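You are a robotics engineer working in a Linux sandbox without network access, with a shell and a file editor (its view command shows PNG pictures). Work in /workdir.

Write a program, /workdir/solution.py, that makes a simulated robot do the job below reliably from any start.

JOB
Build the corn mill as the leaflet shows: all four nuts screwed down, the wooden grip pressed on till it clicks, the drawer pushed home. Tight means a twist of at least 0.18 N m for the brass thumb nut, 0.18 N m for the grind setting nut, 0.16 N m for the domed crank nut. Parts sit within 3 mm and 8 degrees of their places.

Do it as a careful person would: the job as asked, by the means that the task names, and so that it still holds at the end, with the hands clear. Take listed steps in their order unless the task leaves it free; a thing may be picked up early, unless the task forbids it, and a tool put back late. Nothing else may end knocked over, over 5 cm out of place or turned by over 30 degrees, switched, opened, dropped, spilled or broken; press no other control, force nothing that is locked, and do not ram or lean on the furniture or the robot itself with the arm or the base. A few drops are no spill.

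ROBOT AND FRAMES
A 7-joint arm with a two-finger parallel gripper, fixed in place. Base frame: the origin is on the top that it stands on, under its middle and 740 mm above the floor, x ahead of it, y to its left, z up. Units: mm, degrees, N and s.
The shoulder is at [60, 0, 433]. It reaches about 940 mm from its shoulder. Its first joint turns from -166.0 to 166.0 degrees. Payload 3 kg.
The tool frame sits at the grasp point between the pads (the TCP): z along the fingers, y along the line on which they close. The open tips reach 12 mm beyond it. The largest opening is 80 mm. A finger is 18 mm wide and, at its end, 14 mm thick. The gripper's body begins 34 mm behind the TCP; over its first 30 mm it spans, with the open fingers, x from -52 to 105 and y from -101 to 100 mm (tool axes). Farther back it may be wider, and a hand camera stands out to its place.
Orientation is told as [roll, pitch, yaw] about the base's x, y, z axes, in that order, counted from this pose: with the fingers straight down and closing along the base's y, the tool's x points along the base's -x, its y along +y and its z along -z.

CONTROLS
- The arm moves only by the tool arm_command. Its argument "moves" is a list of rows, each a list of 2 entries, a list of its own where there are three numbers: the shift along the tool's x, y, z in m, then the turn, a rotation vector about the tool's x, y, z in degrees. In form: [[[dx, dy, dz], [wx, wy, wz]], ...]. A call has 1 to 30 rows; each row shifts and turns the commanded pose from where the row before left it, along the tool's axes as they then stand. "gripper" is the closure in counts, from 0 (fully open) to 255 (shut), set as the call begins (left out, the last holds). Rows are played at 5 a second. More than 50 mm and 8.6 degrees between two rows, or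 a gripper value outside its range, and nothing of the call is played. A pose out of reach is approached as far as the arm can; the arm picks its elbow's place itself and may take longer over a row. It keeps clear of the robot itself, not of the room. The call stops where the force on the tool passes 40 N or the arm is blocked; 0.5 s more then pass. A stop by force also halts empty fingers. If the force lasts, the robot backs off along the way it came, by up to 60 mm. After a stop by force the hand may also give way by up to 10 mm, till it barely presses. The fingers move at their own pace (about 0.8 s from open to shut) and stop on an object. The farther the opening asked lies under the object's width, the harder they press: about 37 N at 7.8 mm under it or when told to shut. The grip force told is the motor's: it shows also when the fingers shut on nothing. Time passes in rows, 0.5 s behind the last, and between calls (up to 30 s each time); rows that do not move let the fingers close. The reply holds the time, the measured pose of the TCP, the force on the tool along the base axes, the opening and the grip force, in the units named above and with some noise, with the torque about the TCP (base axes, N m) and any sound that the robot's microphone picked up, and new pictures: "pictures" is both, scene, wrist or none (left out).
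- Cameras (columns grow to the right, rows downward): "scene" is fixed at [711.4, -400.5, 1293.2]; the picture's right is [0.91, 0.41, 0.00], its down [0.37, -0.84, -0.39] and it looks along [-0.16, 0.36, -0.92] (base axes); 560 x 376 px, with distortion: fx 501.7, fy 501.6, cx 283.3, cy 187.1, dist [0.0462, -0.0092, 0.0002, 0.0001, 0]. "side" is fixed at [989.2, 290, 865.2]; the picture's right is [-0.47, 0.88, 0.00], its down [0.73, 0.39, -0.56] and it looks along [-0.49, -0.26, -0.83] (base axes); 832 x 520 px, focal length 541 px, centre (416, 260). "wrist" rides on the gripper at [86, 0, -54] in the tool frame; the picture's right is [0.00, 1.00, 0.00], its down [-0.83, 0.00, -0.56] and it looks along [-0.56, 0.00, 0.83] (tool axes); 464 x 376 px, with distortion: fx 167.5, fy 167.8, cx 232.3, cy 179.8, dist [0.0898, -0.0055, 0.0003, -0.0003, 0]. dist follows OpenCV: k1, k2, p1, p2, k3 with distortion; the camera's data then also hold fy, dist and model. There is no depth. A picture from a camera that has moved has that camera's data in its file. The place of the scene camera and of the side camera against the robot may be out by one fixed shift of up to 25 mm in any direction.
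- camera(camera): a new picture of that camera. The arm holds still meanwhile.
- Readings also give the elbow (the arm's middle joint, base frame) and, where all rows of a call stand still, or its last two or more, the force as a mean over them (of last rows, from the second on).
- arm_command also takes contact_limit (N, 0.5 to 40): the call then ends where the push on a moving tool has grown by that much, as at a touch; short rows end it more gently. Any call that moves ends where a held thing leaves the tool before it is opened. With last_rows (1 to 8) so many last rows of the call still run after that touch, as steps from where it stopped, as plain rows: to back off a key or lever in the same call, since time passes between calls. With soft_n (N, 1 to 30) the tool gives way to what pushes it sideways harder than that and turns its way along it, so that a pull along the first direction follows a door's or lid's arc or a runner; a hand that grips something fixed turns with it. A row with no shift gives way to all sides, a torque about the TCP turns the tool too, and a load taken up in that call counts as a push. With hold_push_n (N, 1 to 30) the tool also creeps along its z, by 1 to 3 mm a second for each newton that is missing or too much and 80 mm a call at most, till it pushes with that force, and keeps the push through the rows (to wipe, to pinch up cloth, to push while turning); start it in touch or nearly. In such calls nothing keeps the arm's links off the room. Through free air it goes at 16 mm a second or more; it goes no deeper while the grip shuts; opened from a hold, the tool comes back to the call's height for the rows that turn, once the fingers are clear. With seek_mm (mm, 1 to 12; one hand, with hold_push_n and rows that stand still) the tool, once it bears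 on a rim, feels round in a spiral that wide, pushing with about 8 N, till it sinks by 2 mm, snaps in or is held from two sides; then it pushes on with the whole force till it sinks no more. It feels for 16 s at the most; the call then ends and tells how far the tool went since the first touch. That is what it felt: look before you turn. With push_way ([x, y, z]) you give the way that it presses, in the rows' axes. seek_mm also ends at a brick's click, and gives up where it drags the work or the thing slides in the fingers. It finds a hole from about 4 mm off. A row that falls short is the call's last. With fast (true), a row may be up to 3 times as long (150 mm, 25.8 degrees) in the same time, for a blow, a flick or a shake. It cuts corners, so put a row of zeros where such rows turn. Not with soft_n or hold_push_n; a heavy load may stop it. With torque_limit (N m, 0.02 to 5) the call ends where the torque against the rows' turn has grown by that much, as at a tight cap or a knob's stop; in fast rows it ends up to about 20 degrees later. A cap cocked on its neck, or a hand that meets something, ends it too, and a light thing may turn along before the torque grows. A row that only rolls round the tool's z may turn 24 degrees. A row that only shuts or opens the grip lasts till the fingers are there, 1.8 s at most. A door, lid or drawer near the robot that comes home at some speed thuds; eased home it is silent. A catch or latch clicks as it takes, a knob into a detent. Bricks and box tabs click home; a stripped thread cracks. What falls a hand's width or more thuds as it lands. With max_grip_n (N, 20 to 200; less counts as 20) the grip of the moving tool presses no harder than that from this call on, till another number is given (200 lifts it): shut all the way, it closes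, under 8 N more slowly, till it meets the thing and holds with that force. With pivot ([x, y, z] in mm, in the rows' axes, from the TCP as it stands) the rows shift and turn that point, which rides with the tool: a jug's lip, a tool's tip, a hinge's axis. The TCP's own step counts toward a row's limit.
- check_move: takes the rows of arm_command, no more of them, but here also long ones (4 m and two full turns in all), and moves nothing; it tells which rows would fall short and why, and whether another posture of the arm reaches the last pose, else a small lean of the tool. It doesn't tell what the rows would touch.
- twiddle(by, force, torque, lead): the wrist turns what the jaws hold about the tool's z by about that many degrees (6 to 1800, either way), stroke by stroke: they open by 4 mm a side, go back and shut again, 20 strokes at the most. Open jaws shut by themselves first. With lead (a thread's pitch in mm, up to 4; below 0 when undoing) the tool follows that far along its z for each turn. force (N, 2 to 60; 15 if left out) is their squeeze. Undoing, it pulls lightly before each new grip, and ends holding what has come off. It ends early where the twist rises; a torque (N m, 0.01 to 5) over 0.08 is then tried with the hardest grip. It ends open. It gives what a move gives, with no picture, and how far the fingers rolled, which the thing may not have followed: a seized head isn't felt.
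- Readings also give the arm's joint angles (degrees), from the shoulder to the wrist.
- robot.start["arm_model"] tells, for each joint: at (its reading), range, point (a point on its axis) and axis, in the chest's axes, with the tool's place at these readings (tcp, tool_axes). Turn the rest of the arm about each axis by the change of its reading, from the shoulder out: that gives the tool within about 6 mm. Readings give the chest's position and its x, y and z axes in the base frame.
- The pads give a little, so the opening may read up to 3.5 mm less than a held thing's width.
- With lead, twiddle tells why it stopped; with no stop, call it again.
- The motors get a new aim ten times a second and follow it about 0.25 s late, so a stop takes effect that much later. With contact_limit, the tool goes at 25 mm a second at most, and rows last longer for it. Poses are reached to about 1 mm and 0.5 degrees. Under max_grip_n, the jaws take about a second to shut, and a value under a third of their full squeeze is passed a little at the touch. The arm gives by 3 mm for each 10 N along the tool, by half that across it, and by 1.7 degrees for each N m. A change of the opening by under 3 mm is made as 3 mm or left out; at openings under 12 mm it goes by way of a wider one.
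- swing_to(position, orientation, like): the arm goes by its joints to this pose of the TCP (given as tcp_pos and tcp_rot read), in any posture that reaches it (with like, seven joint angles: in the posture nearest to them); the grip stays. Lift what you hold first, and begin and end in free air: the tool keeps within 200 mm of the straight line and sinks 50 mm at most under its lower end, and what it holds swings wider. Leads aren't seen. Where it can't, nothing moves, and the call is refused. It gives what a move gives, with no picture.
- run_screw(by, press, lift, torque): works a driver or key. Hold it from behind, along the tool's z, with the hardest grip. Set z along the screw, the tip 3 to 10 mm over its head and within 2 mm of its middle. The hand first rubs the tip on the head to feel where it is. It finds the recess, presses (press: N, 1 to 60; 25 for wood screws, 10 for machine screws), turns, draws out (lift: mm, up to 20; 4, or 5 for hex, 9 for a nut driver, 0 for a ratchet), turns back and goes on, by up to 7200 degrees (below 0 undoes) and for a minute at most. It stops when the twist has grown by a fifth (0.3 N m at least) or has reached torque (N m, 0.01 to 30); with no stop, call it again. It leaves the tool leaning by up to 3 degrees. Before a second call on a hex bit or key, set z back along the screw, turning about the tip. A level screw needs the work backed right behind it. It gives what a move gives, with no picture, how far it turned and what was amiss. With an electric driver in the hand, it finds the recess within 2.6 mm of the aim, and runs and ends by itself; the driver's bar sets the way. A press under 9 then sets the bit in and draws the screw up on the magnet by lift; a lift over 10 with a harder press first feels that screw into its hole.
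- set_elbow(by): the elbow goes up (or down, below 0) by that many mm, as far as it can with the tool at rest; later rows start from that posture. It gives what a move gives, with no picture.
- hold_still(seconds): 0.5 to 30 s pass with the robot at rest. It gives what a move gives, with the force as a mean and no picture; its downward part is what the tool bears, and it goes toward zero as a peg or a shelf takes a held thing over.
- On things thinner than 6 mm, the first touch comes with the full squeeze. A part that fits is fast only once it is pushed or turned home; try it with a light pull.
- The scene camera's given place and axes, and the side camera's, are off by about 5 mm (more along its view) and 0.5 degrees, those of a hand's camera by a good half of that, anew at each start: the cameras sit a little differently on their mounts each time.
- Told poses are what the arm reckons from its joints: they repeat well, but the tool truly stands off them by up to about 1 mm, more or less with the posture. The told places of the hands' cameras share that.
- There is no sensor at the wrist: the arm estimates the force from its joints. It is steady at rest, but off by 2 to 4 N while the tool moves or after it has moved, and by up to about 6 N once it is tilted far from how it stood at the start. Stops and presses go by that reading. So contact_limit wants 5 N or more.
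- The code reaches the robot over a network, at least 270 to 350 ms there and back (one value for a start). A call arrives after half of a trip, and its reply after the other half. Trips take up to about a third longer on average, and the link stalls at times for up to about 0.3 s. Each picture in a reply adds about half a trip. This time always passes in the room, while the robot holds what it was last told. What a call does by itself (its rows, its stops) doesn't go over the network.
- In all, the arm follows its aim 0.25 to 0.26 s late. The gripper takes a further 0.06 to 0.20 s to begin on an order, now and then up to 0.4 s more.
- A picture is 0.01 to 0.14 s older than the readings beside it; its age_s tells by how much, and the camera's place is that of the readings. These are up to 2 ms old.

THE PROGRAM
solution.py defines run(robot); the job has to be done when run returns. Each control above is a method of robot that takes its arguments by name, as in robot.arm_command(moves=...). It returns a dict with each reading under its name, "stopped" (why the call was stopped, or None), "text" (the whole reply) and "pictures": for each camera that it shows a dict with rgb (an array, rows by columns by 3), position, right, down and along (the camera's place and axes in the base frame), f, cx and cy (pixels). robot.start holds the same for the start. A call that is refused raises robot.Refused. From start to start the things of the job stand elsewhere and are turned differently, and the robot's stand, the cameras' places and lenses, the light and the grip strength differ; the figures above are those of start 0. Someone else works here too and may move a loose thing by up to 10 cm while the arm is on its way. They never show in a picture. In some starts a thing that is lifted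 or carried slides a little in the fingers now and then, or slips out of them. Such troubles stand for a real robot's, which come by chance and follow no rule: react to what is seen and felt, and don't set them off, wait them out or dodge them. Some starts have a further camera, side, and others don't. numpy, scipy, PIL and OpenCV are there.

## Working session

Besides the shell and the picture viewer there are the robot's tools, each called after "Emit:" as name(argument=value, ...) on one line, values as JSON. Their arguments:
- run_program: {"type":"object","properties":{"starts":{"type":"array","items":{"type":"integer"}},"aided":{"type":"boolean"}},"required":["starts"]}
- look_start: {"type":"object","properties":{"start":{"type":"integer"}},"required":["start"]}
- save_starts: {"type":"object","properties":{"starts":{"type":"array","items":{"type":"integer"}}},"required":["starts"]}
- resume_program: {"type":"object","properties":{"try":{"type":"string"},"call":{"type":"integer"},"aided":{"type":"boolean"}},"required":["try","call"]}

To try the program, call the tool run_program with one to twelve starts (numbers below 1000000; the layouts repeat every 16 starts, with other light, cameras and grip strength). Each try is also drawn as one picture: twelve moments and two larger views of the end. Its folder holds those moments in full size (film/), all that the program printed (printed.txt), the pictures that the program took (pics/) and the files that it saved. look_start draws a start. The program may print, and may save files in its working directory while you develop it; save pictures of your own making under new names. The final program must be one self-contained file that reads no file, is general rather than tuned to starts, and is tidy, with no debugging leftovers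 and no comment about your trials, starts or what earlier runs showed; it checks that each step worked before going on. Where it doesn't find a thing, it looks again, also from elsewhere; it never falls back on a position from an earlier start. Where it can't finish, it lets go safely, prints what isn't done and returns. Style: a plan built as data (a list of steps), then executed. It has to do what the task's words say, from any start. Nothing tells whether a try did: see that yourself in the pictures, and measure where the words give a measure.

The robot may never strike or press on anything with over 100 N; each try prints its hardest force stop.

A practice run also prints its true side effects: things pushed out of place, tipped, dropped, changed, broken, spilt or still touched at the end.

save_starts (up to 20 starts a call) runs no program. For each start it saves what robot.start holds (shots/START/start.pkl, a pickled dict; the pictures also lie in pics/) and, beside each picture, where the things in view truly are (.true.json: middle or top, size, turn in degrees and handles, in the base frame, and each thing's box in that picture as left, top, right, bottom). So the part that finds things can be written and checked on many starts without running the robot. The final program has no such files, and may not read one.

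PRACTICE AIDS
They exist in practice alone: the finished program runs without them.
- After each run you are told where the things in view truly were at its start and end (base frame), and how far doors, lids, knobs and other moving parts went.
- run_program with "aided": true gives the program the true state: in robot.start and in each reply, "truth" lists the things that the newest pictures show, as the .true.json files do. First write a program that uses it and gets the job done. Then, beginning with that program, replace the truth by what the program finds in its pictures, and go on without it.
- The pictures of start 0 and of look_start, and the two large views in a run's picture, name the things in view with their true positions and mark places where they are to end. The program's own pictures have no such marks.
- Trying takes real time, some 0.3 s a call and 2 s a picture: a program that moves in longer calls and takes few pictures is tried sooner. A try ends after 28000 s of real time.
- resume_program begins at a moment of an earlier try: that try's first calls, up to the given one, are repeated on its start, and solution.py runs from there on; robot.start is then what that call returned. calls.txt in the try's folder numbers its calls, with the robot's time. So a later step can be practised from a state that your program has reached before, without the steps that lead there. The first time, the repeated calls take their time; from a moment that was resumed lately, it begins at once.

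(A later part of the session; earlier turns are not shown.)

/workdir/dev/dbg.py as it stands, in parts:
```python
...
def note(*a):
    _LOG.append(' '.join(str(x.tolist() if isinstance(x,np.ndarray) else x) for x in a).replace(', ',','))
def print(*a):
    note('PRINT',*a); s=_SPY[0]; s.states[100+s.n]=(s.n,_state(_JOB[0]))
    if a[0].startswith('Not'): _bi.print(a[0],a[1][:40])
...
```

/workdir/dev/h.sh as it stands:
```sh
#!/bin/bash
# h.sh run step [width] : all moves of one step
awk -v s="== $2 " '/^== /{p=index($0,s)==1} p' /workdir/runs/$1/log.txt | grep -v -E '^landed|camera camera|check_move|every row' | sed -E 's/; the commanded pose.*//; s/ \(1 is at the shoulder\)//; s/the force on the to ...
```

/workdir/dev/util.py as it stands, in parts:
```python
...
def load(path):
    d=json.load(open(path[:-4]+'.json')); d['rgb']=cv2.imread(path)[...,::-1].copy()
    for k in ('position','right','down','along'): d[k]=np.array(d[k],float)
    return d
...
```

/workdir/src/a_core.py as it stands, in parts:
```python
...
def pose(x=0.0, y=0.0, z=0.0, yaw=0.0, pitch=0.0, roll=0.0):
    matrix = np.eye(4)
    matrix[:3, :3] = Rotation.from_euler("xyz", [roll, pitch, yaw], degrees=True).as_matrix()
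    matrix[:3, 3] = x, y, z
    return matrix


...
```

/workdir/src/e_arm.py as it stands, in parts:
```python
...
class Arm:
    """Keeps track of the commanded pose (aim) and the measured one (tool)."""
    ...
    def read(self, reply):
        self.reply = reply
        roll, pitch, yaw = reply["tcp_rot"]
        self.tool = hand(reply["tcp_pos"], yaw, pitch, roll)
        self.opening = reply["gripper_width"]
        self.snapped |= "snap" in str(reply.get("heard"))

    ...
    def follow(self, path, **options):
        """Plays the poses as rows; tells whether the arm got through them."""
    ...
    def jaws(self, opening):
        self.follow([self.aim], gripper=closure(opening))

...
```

```bash
cd /workdir && dev/h.sh 020_start103 1 150 | grep -v "would fall" | grep -A22 -m1 "^held" ; dev/h.sh 020_start103 2 150 | head -24; dev/h.sh 020_start103 12 150 | grep -E "^(seat|sight|run|PRINT|swing)"
```

```text
held 4.8 [0.0,0.6,-1.2,0.2,-0.1,-0.3]
#27 arm4  t64 p[878.2,5.6,65.7] r[20.0,0.2,-93.1] F[0.1,0.4,-0.8] M0.02 w4.8 g39.2 j7 81 ez420
#28 arm12  t68 p[539.9,53.1,105.7] r[0.3,-0.1,-87.7] F[-0.4,0.8,-3.0] M0.03 w4.8 g39.0 j7 68 ez660
in hand 0.53 [0.3,-2.6,1.4,-0.9,0.4,0.6] TRUE[-0.1,3.4,-0.6] y-0 tilt1 TRUE[0.3,0.8,-2.0] y-1 tilt1
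sight mill 0.26 [-0.9,0.4,0.0,0.0,0.0,-0.1] TRUE[-0.3,0.9,0.0] y-0
#30 arm4  t75 p[536.6,41.7,105.9] r[-0.4,-0.5,-85.6] F[-1.0,1.6,-1.3] M0.19 w4.8 g38.7 j7 66 ez661
#31 arm3  t76 p[537.5,19.2,61.2] r[-0.4,-0.5,-85.6] F[0.3,0.9,-2.5] M0.2 w4.8 g38.8 j7 59 ez630
in hand 0.53 [0.0,0.1,-0.3,0.0,-0.0,-0.0] TRUE[1.5,0.5,-1.9] y-1 tilt1 TRUE[1.5,0.5,-1.5] y-1 tilt1
sight mill 0.57 [0.3,-0.1,0.0,0.0,0.0,0.2] TRUE[-3.9,-3.8,0.0] y-3
#33 arm3 contact_limit=10 t79 p[538.3,16.6,54.1] r[-0.2,0.7,-85.1] F[-1.3,1.4,1.0] M0.11 w4.8 g39.4 j7 56 ez625
#34 arm30 contact_limit=10 t83 p[538.5,-8.3,53.5] r[-0.4,0.8,-84.9] F[-2.8,2.0,-2.6] M0.01 w4.8 g39.4 j7 54 ez625
     > stopped in row 16: contact
slid [1.4,-165.7,14.3] yaw 0.4 lean 1.4
#35 arm14 contact_limit=12 t87 p[535.8,32.1,55.8] r[-0.1,-0.9,-85.0] F[-0.5,0.5,-1.9] M0.29 w4.8 g38.3 j7 60 ez625
PRINT slide the drawer in: the drawer does not go in
#36 arm3  t88 p[535.8,32.2,55.9] r[-0.1,-0.9,-85.0] F[-0.5,0.4,-2.4] M0.28 w4.8 g39.1 j7 60 ez626
#37 arm12  t91 p[874.6,25.4,107.2] r[19.9,-0.7,-90.7] F[0.8,0.7,-2.8] M-0.07 w4.8 g38.9 j7 79 ez461
#38 arm3  t93 p[874.7,23.8,66.6] r[19.7,0.0,-91.3] F[1.3,-0.5,-1.8] M0.0 w4.8 g38.9 j7 80 ez425
#39 arm10 contact_limit=6 t96 p[874.5,23.0,48.6] r[19.7,-0.5,-91.3] F[0.8,0.2,-0.8] M0.14 w4.8 g39.1 j7 81 ez408
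#40 arm1 gripper=198 t97 p[874.9,23.0,47.8] r[19.8,-0.5,-91.2] F[1.1,-0.9,0.5] M0.08 w17.6 g0.1 j7 81 ez407
#41 arm4  t99 p[851.1,23.8,113.7] r[19.8,-0.4,-91.2] F[1.3,-0.3,-0.7] M0.06 w17.6 g0.1 j7 76 ez494
#42 arm17  t103 p[790.1,-8.6,138.0] r[-0.1,-0.1,-60.6] F[-0.9,0.2,-1.3] M0.19 w17.6 g0.0 j7 49 ez539
#43 arm2 gripper=0 t105 p[790.0,-8.6,138.8] r[-0.1,-0.1,-60.6] F[-0.8,1.1,-1.3] M0.34 w80.0 g0.1 j7 49 ez540
== 2 push the drawer home cpu43
#69 arm14 gripper=128 t176 p[578.8,21.7,110.2] r[-0.2,-10.0,-85.1] F[0.4,1.2,0.1] M-0.05 w39.6 g0.1 j7 88 ez649
#70 arm12 contact_limit=10 t179 p[578.5,21.1,53.7] r[0.2,-10.0,-84.7] F[-1.2,1.1,-0.4] M0.16 w39.6 g0.1 j7 87 ez609
#71 arm30 contact_limit=9 t186 p[586.8,-65.9,54.1] r[0.2,-9.9,-84.8] F[-0.5,4.9,-0.2] M-0.08 w39.6 g0.0 j7 78 ez606
#72 arm1 contact_limit=9 t187 p[587.1,-66.5,53.6] r[0.3,-9.9,-85.0] F[-1.4,9.4,-0.9] M-0.21 w39.6 g0.1 j7 78 ez606
pushed [-0.9,-81.5,53.6]
#73 arm6  t189 p[579.7,0.9,109.4] r[0.3,-10.2,-84.9] F[-0.2,1.8,-0.5] M0.0 w39.6 g0.1 j7 85 ez648
#74 arm10 gripper=0 t192 p[581.4,-13.3,245.4] r[0.0,0.0,-84.7] F[0.5,1.1,-0.7] M0.01 w79.6 g0.1 j7 74 ez721
sight mill 0.63 [4.8,4.8,0.0,0.0,0.0,-2.8] TRUE[0.1,2.0,0.0] y-0
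seat drawer 0.55 [0.3,-0.9,-0.0,0.1,1.3,0.2] TRUE[-1.1,2.2,0.0] y-0
swing 296 180
sight mill 0.68 [-0.2,0.2,0.0,0.0,0.0,0.3] TRUE[0.5,0.6,0.0] y-0
run down after 6.0
sight mill 0.36 [-0.1,0.1,0.0,0.0,0.0,-0.2] TRUE[0.4,0.7,0.0] y-0
seat grind nut 0.42 [0.0,-0.0,0.4,-0.2,-0.0,-0.0] TRUE[0.1,0.7,-0.3]
seat grind nut 0.38 [0.2,-0.2,-0.5,0.2,-0.1,-0.0] TRUE[0.1,0.7,-0.3]
PRINT screw the grind nut down: the grind nut is not down
swing 296 180
sight mill 0.67 [0.1,-0.0,0.0,0.0,0.0,0.1] TRUE[0.5,0.7,0.0] y-0
run down after 5.9
sight mill 0.36 [1.1,-1.5,0.0,0.0,0.0,-0.7] TRUE[0.6,1.3,0.0] y0
seat grind nut 0.45 [-0.1,-0.1,0.3,-0.9,0.0,-0.0] TRUE[0.4,1.3,-0.3]
```

```bash
cd /workdir && python3 - <<'E'
import glob,re,numpy as np
for f in sorted(glob.glob('runs/020*/log.txt')):
    out=[]; T=open(f).read().split('\n== ')
    for blk in T:
        if 'screw' not in blk.split('\n')[0]: continue
        L=blk.split('\n'); s=''; F=[]
        for i,l in enumerate(L):
            if 'torque_limit' in l:
                s+='T' if 'torque grew' in L[i+1] else 'F' if 'passed' in L[i+1] else '.'
                F.append(eval(re.search(r' F(\[.*?\])',l)[1]))
        tw=[l.split(': ')[1] for l in L if 'fingers rolled' in l]; ok=sum('rose to' in l for l in L)
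        sm=[eval(l.split()[3]) for l in L if l.startswith('sight mill')][0]
        s=re.sub(r'\.+',lambda m:str(len(m[0])),s); s=re.sub(r'T{4,}',lambda m:f'T*{len(m[0])}',s)
        out.append(f"sw{[l.split()[2] for l in L if l.startswith('swing')][0]} {s} tw{','.join(tw)}/{ok} F{np.linalg.norm(np.mean(F,0)[:2]):.0f} d{np.hypot(*sm[:2]):.1f},{sm[5]} s{[l.split('nut ')[1][1:4] for l in L if l.startswith('seat')][0]}")
    print(f[14:17],' | '.join(out))
E
grep -h "^seat" runs/020*/log.txt | sed -E 's/ \[.*//' | awk '{v=$NF; $NF=""; a[$0]=a[$0]" "v} END{for(k in a) print k,a[k]}'
```

```text
101 sw110 19T tw16.0/1 F5 d2.3,0.1 s.84 | sw60 3T13T15T4T tw2.0/1 F7 d1.0,-0.3 s.91 | sw180 7T2T1T tw0.0/1 F1 d0.1,0.2 s.71 | sw180 12T tw2.0/1 F4 d0.6,0.2 s.7 
103 sw105 4T8T1T6T tw1.0/1 F3 d1.7,0.2 s.57 | sw60 4T7T6TTT2T5TTT1T11T tw28.0,2.0/1 F8 d0.6,-0.2 s.82 | sw180 TT11T*105 tw0.0,2.0/2 F1 d0.3,0.3 s.42 | sw180 2T3T6T tw0.0/1 F4 d1.7,0.3 s.7 
105 sw110 19T tw15.0/1 F3 d2.2,0.3 s.68 | sw55 29T8TT tw1.0/1 F5 d0.9,-0.2 s.89 | sw180 12T tw1.0/1 F3 d0.5,0.4 s.6  | sw180 12T tw1.0/1 F0 d0.8,0.2 s.76
106 
107 sw105 1T6T8T4T tw2.0/1 F2 d0.4,0.1 s.86 | sw65 TT24TT6T tw28.0,28.0,2.0/1 F2 d1.3,-0.3 s.95 | sw180 T11T tw1.0/1 F1 d0.2,0.1 s.64 | sw180 3T2T6T tw16.0/1 F3 d0.4,0.1 s.75
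108 sw105 5TT10T2T1T tw28.0,1.0/1 F4 d0.7,0.0 s.77 | sw40 54T tw1.0/1 F3 d0.3,-0.1 s.85 | sw180 4T2TT4T tw1.0/1 F3 d2.2,0.1 s.62 | sw180 3T8T tw16.0/1 F4 d0.6,0.0 s.8 
110 sw110 19T tw1.0/1 F4 d2.3,0.1 s.84
111 sw105 13T4T2TT tw16.0/1 F1 d0.8,0.0 s.86 | sw50 3T2T6T10T5T1T3T5T5T tw1.0/1 F2 d0.6,-0.1 s.94 | sw180 T11T tw2.0/1 F1 d0.4,0.2 s.65 | sw180 1T4TT3T2T tw2.0/1 F2 d0.3,0.2 s.78
96/ sw110 8T7TT2T tw2.0/1 F1 d2.3,0.1 s.76 | sw50 22T18T1T tw28.0,10.0/1 F3 d0.4,0.0 s.88 | sw180 4T7TT tw0.0/1 F2 d0.6,0.2 s.6  | sw180 2T1T9T tw1.0/1 F1 d0.8,0.1 s.8 
98/ sw110 14T5T tw16.0/1 F3 d2.4,-0.1 s.87 | sw45 5T42T tw1.0/1 F4 d0.4,0.0 s.85 | sw180 3T4T4T tw1.0/1 F4 d0.9,-1.0 s.69 | sw180 2T2T7T tw2.0/1 F2 d0.9,-1.0 s.8 
99/ sw110 3F3T3T1T7T tw2.0/1 F4 d1.1,-0.0 s.83 | sw50 41T1T tw10.0/1 F2 d0.6,0.2 s.86 | sw180 4T7T tw0.0/1 F1 d0.6,-0.0 s.62 | sw180 12T tw1.0/1 F2 d0.4,0.1 s.76
seat drawer   0.77 0.55 0.64 0.58 0.81 0.48 0.83 0.78 0.76 0.89 0.62
seat ring burr   0.85 0.67 0.73 0.72 0.84 0.75 0.89 0.89 0.85 0.8 0.86
seat thumb nut   0.83 0.84 0.86 0.91 0.65 0.57 0.77 0.82 0.75 0.68 0.83 0.89 0.85 0.86 0.91 0.95 0.88 0.77 0.8 0.85 0.86 0.84 0.92 0.86 0.85 0.94 0.86 0.76 0.86 0.88 0.81 0.87 0.88 0.85 0.83 0.83 0.82 0.86
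seat wooden grip   0.83 0.73 0.8 0.72 0.78 0.69 0.82 0.75 0.74 0.75 0.78 0.81 0.9 0.82 0.68 0.78 0.8 0.82
seat grind nut   0.72 0.71 0.57 0.42 0.38 0.45 0.6 0.6 0.8 0.64 0.6 0.62 0.74 0.65 0.65 0.6 0.84 0.69 0.72 0.62
seat hopper   0.69 0.5 0.63 0.31 0.69 0.58 0.75 0.71 0.68 0.7 0.75
seat crank   0.65 0.64 0.47 0.41 0.46 0.48 0.5 0.69 0.7 0.61 0.58 0.71 0.67 0.7 0.55 0.63 0.6 0.74 0.7
seat cone burr   0.65 0.46 0.56 0.63 0.7 0.67 0.81 0.67 0.62 0.82 0.7
seat domed nut   0.84 0.7 0.79 0.7 0.74 0.76 0.87 0.75 0.82 0.8 0.9 0.78 0.67 0.8 0.9 0.8 0.96 0.76
seat spring   0.73 0.48 0.72 0.63 0.93 0.91 0.7 0.9 0.82 0.83 0.94
```

```bash
cd /workdir && cat > dev/nuts.py <<'E'
import glob,re,sys,numpy as np
for f in sorted(glob.glob(f'/workdir/runs/{sys.argv[1]}*/log.txt')):
    out=[]; T=open(f).read().split('\n== ')
    for blk in T:
        if 'screw' not in blk.split('\n')[0]: continue
        L=[l for l in blk.split('\n') if ' N z' in l]; Y=lambda l:int(re.search(r' N z\d+ y(-?\d+)',l)[1])
        tw=[i for i,l in enumerate(L) if ' twi0' in l]
        if not tw: continue
        g=max(float(re.search(r' g([\d.]+) j7',l)[1]) for l in L)
        out.append(f"{(Y(L[1])-Y(L[tw[0]-1])+180)%360-180}->"+','.join(str((Y(L[1])-Y(L[i])+180)%360-180) for i in tw)+f" g{g:.0f}")
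    print(f.split('start')[1][:4],' | '.join(out))
E
python3 dev/nuts.py 020; grep -h -A4 "twi0" runs/018_start7/log.txt | grep -E "twi0|stopped|rolled" | sed -E 's/ p\[.* M/ M/' | cut -c1-110 | head -30
```

```text
101/ 19->19 g28 | 16->16 g28 | 14->21 g22 | 39->39 g28
103/ 16->16 g40 | -42->-11,3 g40 | 20->23,12 g25 | 45->45 g40
105/ 13->15 g44 | 18->20 g44 | 14->21 g22 | 44->44 g45
106/ 
107/ 10->12 g29 | -22->-4,2,1 g29 | 6->19 g23 | 39->40 g28
108/ -3->8,16 g27 | 17->17 g27 | 4->9 g21 | 40->40 g26
110/ 13->15 g31
111/ 3->13 g42 | -26->-18 g42 | 3->9 g21 | 34->36 g42
96/l 14->15 g28 | -13->7,14 g28 | 26->26 g22 | 34->37 g28
98/l 19->20 g33 | 16->17 g33 | 12->21 g21 | 39->39 g32
99/l 24->24 g44 | 18->20 g44 | 16->15 g22 | 40->41 g44
#165 twi0 by=40 torque=0.2 force=60 t414 M0.02 w39.8 g0.1 j7 -15 ez675 N z109 y159
     > fingers rolled: 11.0
     > stopped: the twist at the wrist rose to the torque asked for
#167 twi0 by=40 torque=0.3 force=60 t432 M0.1 w40.2 g0.1 j7 8 ez682 N z109 y158
     > fingers rolled: 40.0
```

```bash
cd /workdir && for s in 111 107; do dev/h.sh 020_start$s 10 220 | grep -E "^#|>" | sed -E 's/ p\[[^]]*\]//; s/max_grip_n=[0-9.]+//; s/ ez[0-9]+//' | (head -n 7; echo ...; tail -n 22) | cut -c1-150; echo; done; grep -h -A3 "twi0" runs/018_start4/log.txt | grep -E "twi0|stopped|rolled" | sed -E 's/ p\[.* M/ M/' | cut -c1-110 | head -30
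```

```text
#217 arm2  t509 r[-0.1,0.1,34.6] F[1.3,-0.4,-0.5] M-0.06 w80.1 g0.1 j7 -92 N z115 y172
#218 arm5  t511 r[0.1,-0.1,20.4] F[0.3,-0.8,0.5] M-0.08 w80.1 g0.0 j7 -76 N z109 y136
#219 set0 by=120 t513 r[0.1,-0.1,20.5] F[0.3,0.3,-0.3] M-0.02 w80.1 g0.0 j7 -47 N z109 y136
     > out of reach,approached as far as the arm can: row 1
#220 swi0 position=[551.3,-223.5,380.2] orientation=[0.1,-0.1,20.5] like=[-24.48,0.0,0.0,125.0,0.0,35.0,-45.0] t516 r[0.2,-0.1,20.5] F[0.2,-0.4,-0.2] 
#221 arm28 gripper=147 t523 r[-0.1,0.1,-179.1] F[0.7,0.1,1.0] M-0.01 w33.8 g0.1 j7 -200 N z115 y172
#223 arm2  t525 r[0.2,-0.2,-178.9] F[0.3,-0.6,-0.5] M0.03 w33.8 g0.1 j7 -200 N z115 y172
...
     > stopped in row 3: the torque grew by the amount asked
#310 arm3 gripper=147  t708 r[0.0,0.3,-178.9] F[1.2,-1.4,0.0] M0.09 w33.7 g0.0 j7 -193 N z110 y71
#311 arm4 gripper=255 torque_limit=0.25  t710 r[-0.1,0.2,131.2] F[3.1,1.8,1.1] M0.07 w24.7 g40.7 j7 -150 N z110 y23
#312 arm5 gripper=147  t712 r[-0.1,0.3,-178.5] F[1.1,-0.5,-0.5] M0.12 w33.7 g0.1 j7 -193 N z110 y23
#313 arm4 gripper=255 torque_limit=0.25  t714 r[-0.1,-0.2,131.0] F[2.1,2.2,-0.3] M0.25 w24.8 g40.9 j7 -150 N z110 y-28
#314 arm5 gripper=147  t716 r[-0.3,0.0,-178.7] F[1.1,-1.0,-0.2] M0.03 w33.8 g0.2 j7 -194 N z110 y-28
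#315 arm4 gripper=255 torque_limit=0.25  t718 r[-0.3,0.0,131.5] F[-1.2,2.3,1.5] M0.06 w25.2 g41.1 j7 -150 N z109 y-78
#316 arm5 gripper=147  t720 r[0.1,0.1,-178.5] F[-0.2,-0.6,-0.8] M-0.05 w34.2 g0.0 j7 -193 N z109 y-78
#317 arm4 gripper=255 torque_limit=0.25  t723 r[-0.1,0.0,131.1] F[2.5,1.5,1.1] M0.0 w24.7 g40.3 j7 -150 N z109 y-127
#318 arm5 gripper=147  t725 r[0.0,0.0,-178.6] F[0.5,-0.5,0.2] M0.1 w33.7 g0.1 j7 -193 N z109 y-127
#319 arm4 gripper=255 torque_limit=0.25  t727 r[-0.1,-0.1,130.8] F[2.7,2.0,-1.1] M0.15 w24.8 g40.5 j7 -150 N z109 y-178
#320 arm5 gripper=147  t729 r[-0.1,0.2,-178.6] F[1.3,-2.2,0.3] M0.06 w33.8 g0.2 j7 -193 N z109 y-178
#321 arm4 gripper=255 torque_limit=0.25  t731 r[-0.1,0.0,146.6] F[1.9,-0.7,0.0] M-0.25 w24.7 g40.9 j7 -163 N z109 y161
     > stopped in row 4: the torque grew by the amount asked
#322 arm4 gripper=147  t733 r[0.1,0.1,-178.6] F[2.0,-0.6,0.7] M0.22 w33.7 g0.0 j7 -192 N z109 y162
#323 arm2  t734 r[0.1,0.1,176.5] F[1.1,-1.2,0.5] M0.01 w33.7 g0.1 j7 -188 N z109 y162
#324 twi0 by=28 force=60 torque=0.25 t747 r[0.0,0.1,168.7] F[0.6,-0.4,-0.5] M0.19 w38.8 g0.0 j7 -181 N z109 y154
     > fingers rolled: 1.0
     > strokes: 2
     > stopped: the twist at the wrist rose to the torque asked for
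#325 arm3  t748 r[0.0,0.1,168.7] F[1.8,-1.2,-0.6] M-0.2 w38.8 g0.0 j7 -182 N z109 y154
#326 arm7 gripper=0 t751 r[0.0,0.1,168.8] F[0.9,0.8,0.6] M0.1 w79.9 g0.0 j7 -182 N z109 y154

#248 arm2  t620 r[0.0,-0.1,26.3] F[0.2,-1.1,-0.3] M0.03 w79.5 g0.2 j7 -77 N z115 y178
#249 arm5  t622 r[-0.1,0.2,28.2] F[0.3,-0.9,-1.0] M0.13 w79.5 g0.0 j7 -73 N z109 y166
#250 set0 by=120 t624 r[-0.2,0.3,28.2] F[-0.4,0.2,-0.1] M0.03 w79.5 g0.0 j7 -53 N z109 y166
     > out of reach,approached as far as the arm can: row 1
#251 swi0 position=[577.2,-156.2,380.1] orientation=[-0.2,0.3,28.2] like=[-16.79,0.0,0.0,125.0,0.0,35.0,-45.0] t628 r[-0.1,0.2,28.0] F[0.5,-1.3,0.5] M
#252 arm28 gripper=147 t635 r[0.1,-0.1,-172.0] F[-0.1,-0.7,-0.7] M0.08 w33.8 g0.0 j7 -191 N z115 y178
#254 arm2  t637 r[0.1,-0.1,-172.6] F[-0.2,-1.1,-0.8] M0.2 w33.8 g0.0 j7 -190 N z115 y178
...
#320 arm4 gripper=255 torque_limit=0.25  t780 r[-0.1,-0.2,122.2] F[0.2,2.1,0.1] M0.08 w25.0 g27.9 j7 -131 N z109 y-110
#321 arm5 gripper=147  t782 r[-0.1,0.0,-172.2] F[-0.3,-0.3,-0.1] M0.0 w34.0 g0.0 j7 -187 N z109 y-110
#322 arm4 gripper=255 torque_limit=0.25  t784 r[-0.1,0.0,122.4] F[0.7,1.2,0.5] M-0.02 w25.2 g27.7 j7 -130 N z109 y-175
#323 arm5 gripper=147  t786 r[0.3,0.0,-172.3] F[0.1,0.1,-0.2] M-0.03 w34.2 g0.1 j7 -186 N z109 y-175
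#324 arm4 gripper=255 torque_limit=0.25  t788 r[0.1,0.0,172.5] F[0.3,-0.6,0.9] M0.05 w24.8 g27.7 j7 -173 N z109 y-172
     > stopped in row 4: the torque grew by the amount asked
#325 arm3 gripper=147  t790 r[0.1,0.0,-172.4] F[0.0,-1.4,-0.5] M0.11 w33.8 g0.1 j7 -186 N z109 y-172
#326 arm2  t791 r[0.1,0.0,-177.2] F[-0.5,0.6,-0.2] M0.18 w33.8 g0.3 j7 -181 N z109 y-172
#327 twi0 by=28 force=60 torque=0.25 t805 r[0.2,-0.1,-177.0] F[0.4,-0.5,0.7] M0.05 w39.8 g0.0 j7 -181 N z109 y170
     > fingers rolled: 28.0
     > strokes: 1
#328 arm2  t806 r[-0.3,0.1,-177.5] F[0.3,-1.2,-1.1] M0.06 w39.8 g0.0 j7 -181 N z109 y170
#329 twi0 by=28 force=60 torque=0.21 t812 r[0.0,-0.1,154.6] F[1.5,-1.1,0.0] M0.06 w39.0 g0.1 j7 -154 N z109 y164
     > fingers rolled: 28.0
     > strokes: 1
#330 arm6  t815 r[-0.2,0.1,-177.2] F[-0.2,-1.3,-0.7] M0.1 w39.0 g0.1 j7 -178 N z109 y164
#331 twi0 by=28 force=60 torque=0.21 t828 r[0.0,0.0,-179.4] F[0.2,-0.9,0.2] M0.12 w38.8 g0.1 j7 -176 N z109 y165
     > fingers rolled: 2.0
     > strokes: 2
     > stopped: the twist at the wrist rose to the torque asked for
#332 arm3  t829 r[0.0,0.1,-179.4] F[0.1,-1.3,-1.5] M0.32 w38.8 g0.0 j7 -177 N z109 y165
#333 arm7 gripper=0 t831 r[-0.1,-0.1,-179.4] F[0.0,-1.0,1.3] M0.14 w80.0 g0.1 j7 -179 N z109 y165

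#114 twi0 by=40 torque=0.2 force=60 t320 M-0.16 w37.1 g0.1 j7 -168 ez700 N z178 y-128
     > fingers rolled: 2.0
     > stopped: the twist at the wrist rose to the torque asked for
#116 twi0 by=40 torque=0.3 force=60 t334 M-0.01 w37.1 g0.1 j7 -166 ez700 N z178 y-129
     > fingers rolled: 11.0
     > stopped: the twist at the wrist rose to the torque asked for
```

```bash
cd /workdir && python3 - <<'E'
import pickle
L=pickle.load(open('runs/020_start101/log.pkl','rb'))
for t,r in L:
    if 'mean force' in r.get('text',''): print(r['text'][-500:]); print(r.keys()); break
S=pickle.load(open('runs/020_start101/states.pkl','rb')); print({k:v[0] for k,v in S.items()})
E
grep -n "twi0" runs/020_start101/log.txt | cut -c1-200; grep -h "g[0-9.]* j7" runs/018_start7/log.txt | grep -o " g[0-9.]* " | sort -k1.3n | tail -1
```

```text
time_s: 4.5
tcp_pos: [566.3, -129.9, 319.6]
tcp_rot: [-0.1, 0.2, -14.3]
wrist_force: [-0.5, 0.7, 1.1]
mean force: [-0.1, 0.76, 0.84]
moment: [-0.12, -0.33, 0.03]
gripper_width: 79.9
grasp_force: 0.0
joint angles: [-26.6, 4.5, 12.3, 130.9, -1.4, 44.9, 0.9]
elbow: [162.1, -31.0, 741.9]
joints allow a turn about the tool's z of: [110.0, -210.0]
chest position: [-0.0, 0.0, 432.9]
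chest axes: [[1.0, 0.0, 0.0], [0.0, 1.0, 0.0], [0.0, 0.0, 1.0]]
dict_keys(['stopped', 'text', 'time_s', 'tcp_pos', 'tcp_rot', 'wrist_force', 'mean force', 'moment', 'gripper_width', 'grasp_force', 'joint angles', 'elbow', "joints allow a turn about the tool's z of", 'chest position', 'chest axes', 'truth', 'pictures'])
{0: 0, 1: 18, 2: 40, 3: 46, 4: 63, 5: 83, 187: 87, 6: 132, 7: 157, 8: 174, 9: 223, 10: 242, 11: 333, 12: 350, 13: 385, 14: 404, 15: 421, 16: 456, 17: 464, 18: 481, 99: 492}
405:#220 twi0 by=28 force=60 torque=0.25 t547 p[489.9,-135.1,124.2] r[0.0,-0.1,27.6] F[-0.6,1.3,1.5] M0.16 w39.9 g0.1 j7 -38 ez689 N z109 y165
558:#330 twi0 by=28 force=60 torque=0.25 t810 p[656.0,-122.3,124.1] r[0.0,0.2,-178.5] F[-1.0,0.0,0.9] M0.16 w38.9 g0.0 j7 -174 ez616 N z109 y167
646:#382 twi0 by=28 force=60 torque=0.25 t957 p[575.5,-128.7,164.3] r[0.0,0.1,117.5] F[-0.5,1.0,2.3] M0.25 w62.4 g0.1 j7 -115 ez679 N z149 y162
772:#453 twi0 by=28 force=60 torque=0.25 t1140 p[575.2,-128.1,193.7] r[0.0,0.0,103.0] F[-0.7,-0.3,1.8] M0.26 w37.0 g0.0 j7 -94 ez684 N z178 y149 C y-88 t0
 g26.7 
```

```bash
cd /workdir && cat > dev/x5.py <<'E'
def _run(robot):
    arm=Arm(robot); _JOB[:]=[]
    def nut():
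        T=[t for t in arm.reply['truth'] if 'nut' in t['name']]
        return min(T,key=lambda t:np.linalg.norm(np.subtract(t['centre'],arm.tool[:3,3])))['yaw']
    def meas(tag):
        M=[]
        for _ in range(10): arm.read(robot.r.hold_still(seconds=0.5)); M.append(arm.reply['moment'][2])
        note('MEAS',tag,round(arm.reply['tcp_rot'][2],1),nut(),round(float(np.mean(M)),2),arm.opening)
    arm.follow([arm.aim]); meas('open'); arm.jaws(0); meas('shut')
    for d,n in ((-3,12),(3,24)):
        for i in range(n): arm.follow([arm.aim@pose(yaw=d)]); meas(d)
    arm.jaws(36); meas('open')
E
python3 dev/mk.py extra=x5.py
```

```text
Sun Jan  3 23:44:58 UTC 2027
1855 lines
```

Emit:
resume_program(try="020_start101", call=220, aided=true)

```text
start 101: the program ran to its end; ended at 1129 s after 430 calls; force stops 0; side effects: none; picture: runs/021_start101/film.png
truly, at the start (base frame, mm): corn mill body middle [574.0, -125.0, 96.0], turned -177.0 degrees; meal drawer middle [907.0, 13.0, 31.0], turned -177.0 degrees; burr spring middle [412.0, -17.0, 16.0], turned 180.0 degrees; ring burr middle [781.0, 30.0, 20.0], turned -177.0 degrees; cone burr middle [412.0, -132.0, 35.0], turned 180.0 degrees; mill hopper middle [859.0, -121.0, 35.0], turned -177.0 degrees; mill crank middle [339.0, 49.0, 32.0], turned 180.0 degrees; brass thumb nut middle [342.0, -16.0, 16.0], turned 180.0 degrees; brass thumb nut middle [272.0, -16.0, 16.0], turned 180.0 degrees; grind setting nut middle [342.0, -121.0, 16.0], turned 180.0 degrees; domed crank nut middle [785.0, -40.0, 19.0], turned -177.0 degrees; wooden crank grip middle [272.0, -121.0, 27.0], turned 180.0 degrees; corn mill leaflet middle [549.0, -349.0, 133.0], turned 180.0 degrees;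 mill crank board middle [342.0, -51.0, 9.0], turned 180.0 degrees; green hose middle [119.0, -307.0, 12.0]; green hose plug middle [136.0, -169.0, 16.0], turned -75.0 degrees
truly, at the end (base frame, mm): corn mill body middle [573.0, -125.0, 96.0], turned -177.0 degrees; meal drawer middle [573.0, -109.0, 35.0], turned -177.0 degrees; burr spring middle [574.0, -130.0, 88.0], turned -163.0 degrees; ring burr middle [573.0, -131.0, 92.0], turned 123.0 degrees; cone burr middle [574.0, -130.0, 123.0], turned 178.0 degrees; mill hopper middle [574.0, -130.0, 125.0], turned -178.0 degrees; mill crank middle [339.0, 49.0, 32.0], turned 180.0 degrees; brass thumb nut middle [490.0, -134.0, 117.0], turned 165.0 degrees; brass thumb nut middle [272.0, -16.0, 16.0], turned 180.0 degrees; grind setting nut middle [342.0, -121.0, 16.0], turned 180.0 degrees; domed crank nut middle [785.0, -40.0, 19.0], turned -177.0 degrees; wooden crank grip middle [272.0, -121.0, 27.0], turned 180.0 degrees; mill crank board middle [342.0, -51.0, 9.0], turned 180.0 degrees; corn mill leaflet middle [549.0, -349.0, 133.0], turned 180.0 degrees; green hose plug middle [136.0, -169.0, 16.0], turned -75.0 degrees; mill hopper board middle [856.0, -51.0, 7.0], turned -177.0 degrees
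!  IndexError('list index out of range')
```

```bash
cd /workdir; grep -h MEAS runs/021*/log.txt | cut -d' ' -f2- | paste -sd'|'
```

```text
open 27.6 165.0 0.16 39.9|shut 27.9 165.0 0.27 24.8|-3 30.8 165.0 0.02 24.8|-3 33.5 167.0 0.13 24.8|-3 36.7 171.0 0.12 24.8|-3 39.7 174.0 0.05 24.8|-3 42.7 177.0 0.07 24.8|-3 45.7 -180.0 0.11 24.8|-3 48.6 -177.0 0.06 24.8|-3 51.7 -174.0 0.21 24.8|-3 54.8 -171.0 0.02 24.8|-3 57.9 -167.0 0.12 24.8|-3 60.6 -165.0 0.2 24.8|-3 63.8 -161.0 0.19 24.8|3 61.0 -164.0 0.17 24.8|3 57.8 -167.0 0.1 24.8|3 54.8 -170.0 0.3 24.8|3 51.7 -173.0 0.04 24.8|3 49.0 -176.0 0.2 24.8|3 45.8 -179.0 0.1 24.8|3 43.0 178.0 0.17 24.8|3 39.9 176.0 0.18 24.8|3 36.9 173.0 0.37 24.8|3 34.0 170.0 0.27 24.8|3 31.1 168.0 0.33 24.8|3 28.1 166.0 0.4 24.8|3 24.9 166.0 0.31 25.1|3 22.2 166.0 0.26 25.1|3 18.9 165.0 0.35 25.4|3 16.0 165.0 0.27 25.4|3 12.9 165.0 0.02 25.4|3 9.8 166.0 0.15 25.1|3 6.6 167.0 0.02 25.1|3 3.6 167.0 0.15 24.8|3 0.8 167.0 0.3 24.8|3 -2.0 166.0 0.3 24.8|3 -5.0 166.0 0.22 25.1|3 -8.2 165.0 0.36 25.1|open -8.2 165.0 0.26 36.3
```

```bash
cd /workdir
python3 - <<'E'
import glob,re,numpy as np
D={}
for f in sorted(glob.glob('runs/020*/log.txt')):
    for blk in open(f).read().split('\n== '):
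        h=blk.split('\n')[0]
        if 'screw' not in h: continue
        k=h.split()[3] if 'thumb' not in h else 'thumb'; R=[]
        for l in blk.split('\n'):
            if 'torque_limit' in l and ' N z' in l:
                R.append((eval(re.search(r' r(\[.*?\])',l)[1])[2]-int(re.search(r' N z\d+ y(-?\d+)',l)[1]),float(re.search(r' w([\d.]+) g',l)[1])))
        D.setdefault(k,[]).append((f[14:17],np.array(R)))
for k,v in D.items():
    A=np.vstack([r for _,r in v if len(r)<80])
    print(k,[(n,round(abs(np.exp(1j*np.radians(A[:,0])*n).mean()),2)) for n in (6,8,10,12,14,16,18,20,24,32)])
    print('  ',[(s,round(np.median(r[:,1]),1),round(r[:-1,1].std(),2),r[-1,1]) for s,r in v][:10].__repr__().replace('np.float64','').replace('(','').replace(')',''))
r=[r for s,r in D['grind'] if s=='103'][0][14:]
print(sorted((round(a%360),w) for a,w in r.tolist())[::4])
E
```

```text
thumb [(6, np.float64(0.03)), (8, np.float64(0.03)), (10, np.float64(0.05)), (12, np.float64(0.13)), (14, np.float64(0.02)), (16, np.float64(0.07)), (18, np.float64(0.07)), (20, np.float64(0.05)), (24, np.float64(0.18)), (32, np.float64(0.04))]
   ['101', 25.1, 0.29, 24.8, '101', 24.8, 0.34, 25.1, '103', 25.0, 0.41, 24.8, '103', 24.8, 0.35, 24.6, '105', 24.9, 0.4, 24.6, '105', 24.6, 0.4, 24.6, '107', 25.5, 0.4, 24.8, '107', 25.2, 0.36, 24.8, '108', 25.2, 0.34, 24.8, '108', 25.2, 0.32, 24.8]
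grind [(6, np.float64(0.25)), (8, np.float64(0.42)), (10, np.float64(0.59)), (12, np.float64(0.29)), (14, np.float64(0.35)), (16, np.float64(0.25)), (18, np.float64(0.32)), (20, np.float64(0.49)), (24, np.float64(0.33)), (32, np.float64(0.26))]
   ['101', 41.2, 0.56, 40.3, '103', 40.8, 0.41, 41.4, '105', 41.2, 0.29, 40.3, '107', 41.2, 0.39, 41.2, '108', 41.4, 0.39, 40.7, '111', 41.5, 0.24, 41.1, '96/', 41.4, 0.34, 40.7, '98/', 41.5, 0.58, 40.3, '99/', 40.3, 0.71, 40.6]
domed [(6, np.float64(0.07)), (8, np.float64(0.09)), (10, np.float64(0.04)), (12, np.float64(0.4)), (14, np.float64(0.31)), (16, np.float64(0.1)), (18, np.float64(0.39)), (20, np.float64(0.24)), (24, np.float64(0.16)), (32, np.float64(0.27))]
   ['101', 22.8, 0.43, 23.1, '103', 23.0, 0.39, 22.8, '105', 23.0, 0.34, 22.7, '107', 23.2, 0.29, 23.0, '108', 23.0, 0.38, 23.0, '111', 22.8, 0.32, 22.8, '96/', 23.3, 0.22, 22.9, '98/', 23.2, 0.37, 22.9, '99/', 22.8, 0.26, 22.8]
[(279, 41.0), (286, 40.2), (286, 40.4), (287, 40.4), (290, 40.8), (292, 41.0), (294, 41.2), (296, 41.4), (302, 41.4), (308, 41.2), (309, 40.8), (309, 41.2), (310, 40.8), (311, 40.8), (311, 41.0), (312, 40.6), (312, 40.8), (313, 40.6), (314, 40.4), (315, 40.2), (315, 40.2), (315, 40.4), (315, 40.4), (316, 40.2), (316, 40.2), (317, 40.4)]
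```

```bash
cd /workdir; ls; wc -l src/*.py; cat dev/mk.py
```

```text
dev
pics
runs
shots
solution.py
src
start0
  339 src/a_core.py
   25 src/b_hand.py
  151 src/c_shapes.py
   62 src/d_fit.py
  141 src/d_gfind.py
  184 src/e_arm.py
  233 src/f_bench.py
  148 src/g_hold.py
  229 src/h_job.py
  241 src/i_steps.py
 1753 total
# mk.py [steps=0,1,2] [resume=RUN:STEP] [extra=file] | final
import sys,glob,re,pickle,base64,subprocess
a=dict((x.split('=',1)+[''])[:2] for x in sys.argv[1:])
s=''.join(open(f).read() for f in sorted(glob.glob('/workdir/src/*.py')))
if 'final' in a:
    s=re.sub(r'(?m)^\s*?(note|probe|begin)\(.*\n','',s) if False else ''.join(l for l in s.splitlines(True) if not re.match(r'\s*(note|probe|begin)\(',l))
else:
    s+=open('/workdir/dev/dbg.py').read()
    if 'steps' in a: s+=f"STEPS={list(eval(a['steps']))}\n"
    if 'resume' in a:
        run,i=a['resume'].split(':'); n,st=pickle.load(open(f'/workdir/runs/{run}/states.pkl','rb'))[int(i)]
        st=dict(mount=st['mount'].tolist(),parts=[(p[0],p[1].tolist(),*p[2:]) for p in st['parts']])
        s+=f"RESUME={base64.b64encode(pickle.dumps(st))!r}\n"; print('resume at call',n,'(+ replayed calls)')
    if 'by' in a: s+="BY_START="+repr({tuple(pickle.load(open(f'/workdir/shots/{k}/start.pkl','rb'))['tcp_pos']):list(v) for k,v in eval(a['by']).items()})+"\n"
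    if 'drop' in a: s+=f"DROP_P={a['drop']}\nSEED={a.get('seed',0)}\n"
    if 'extra' in a: s+=open('/workdir/dev/'+a['extra']).read()
open('/workdir/solution.py','w').write(s); exec(s,{'__name__':'x'} if False else sys.modules['__main__'].__dict__); import builtins; builtins.print(len(s.splitlines()),'lines'); subprocess.run('date')
```

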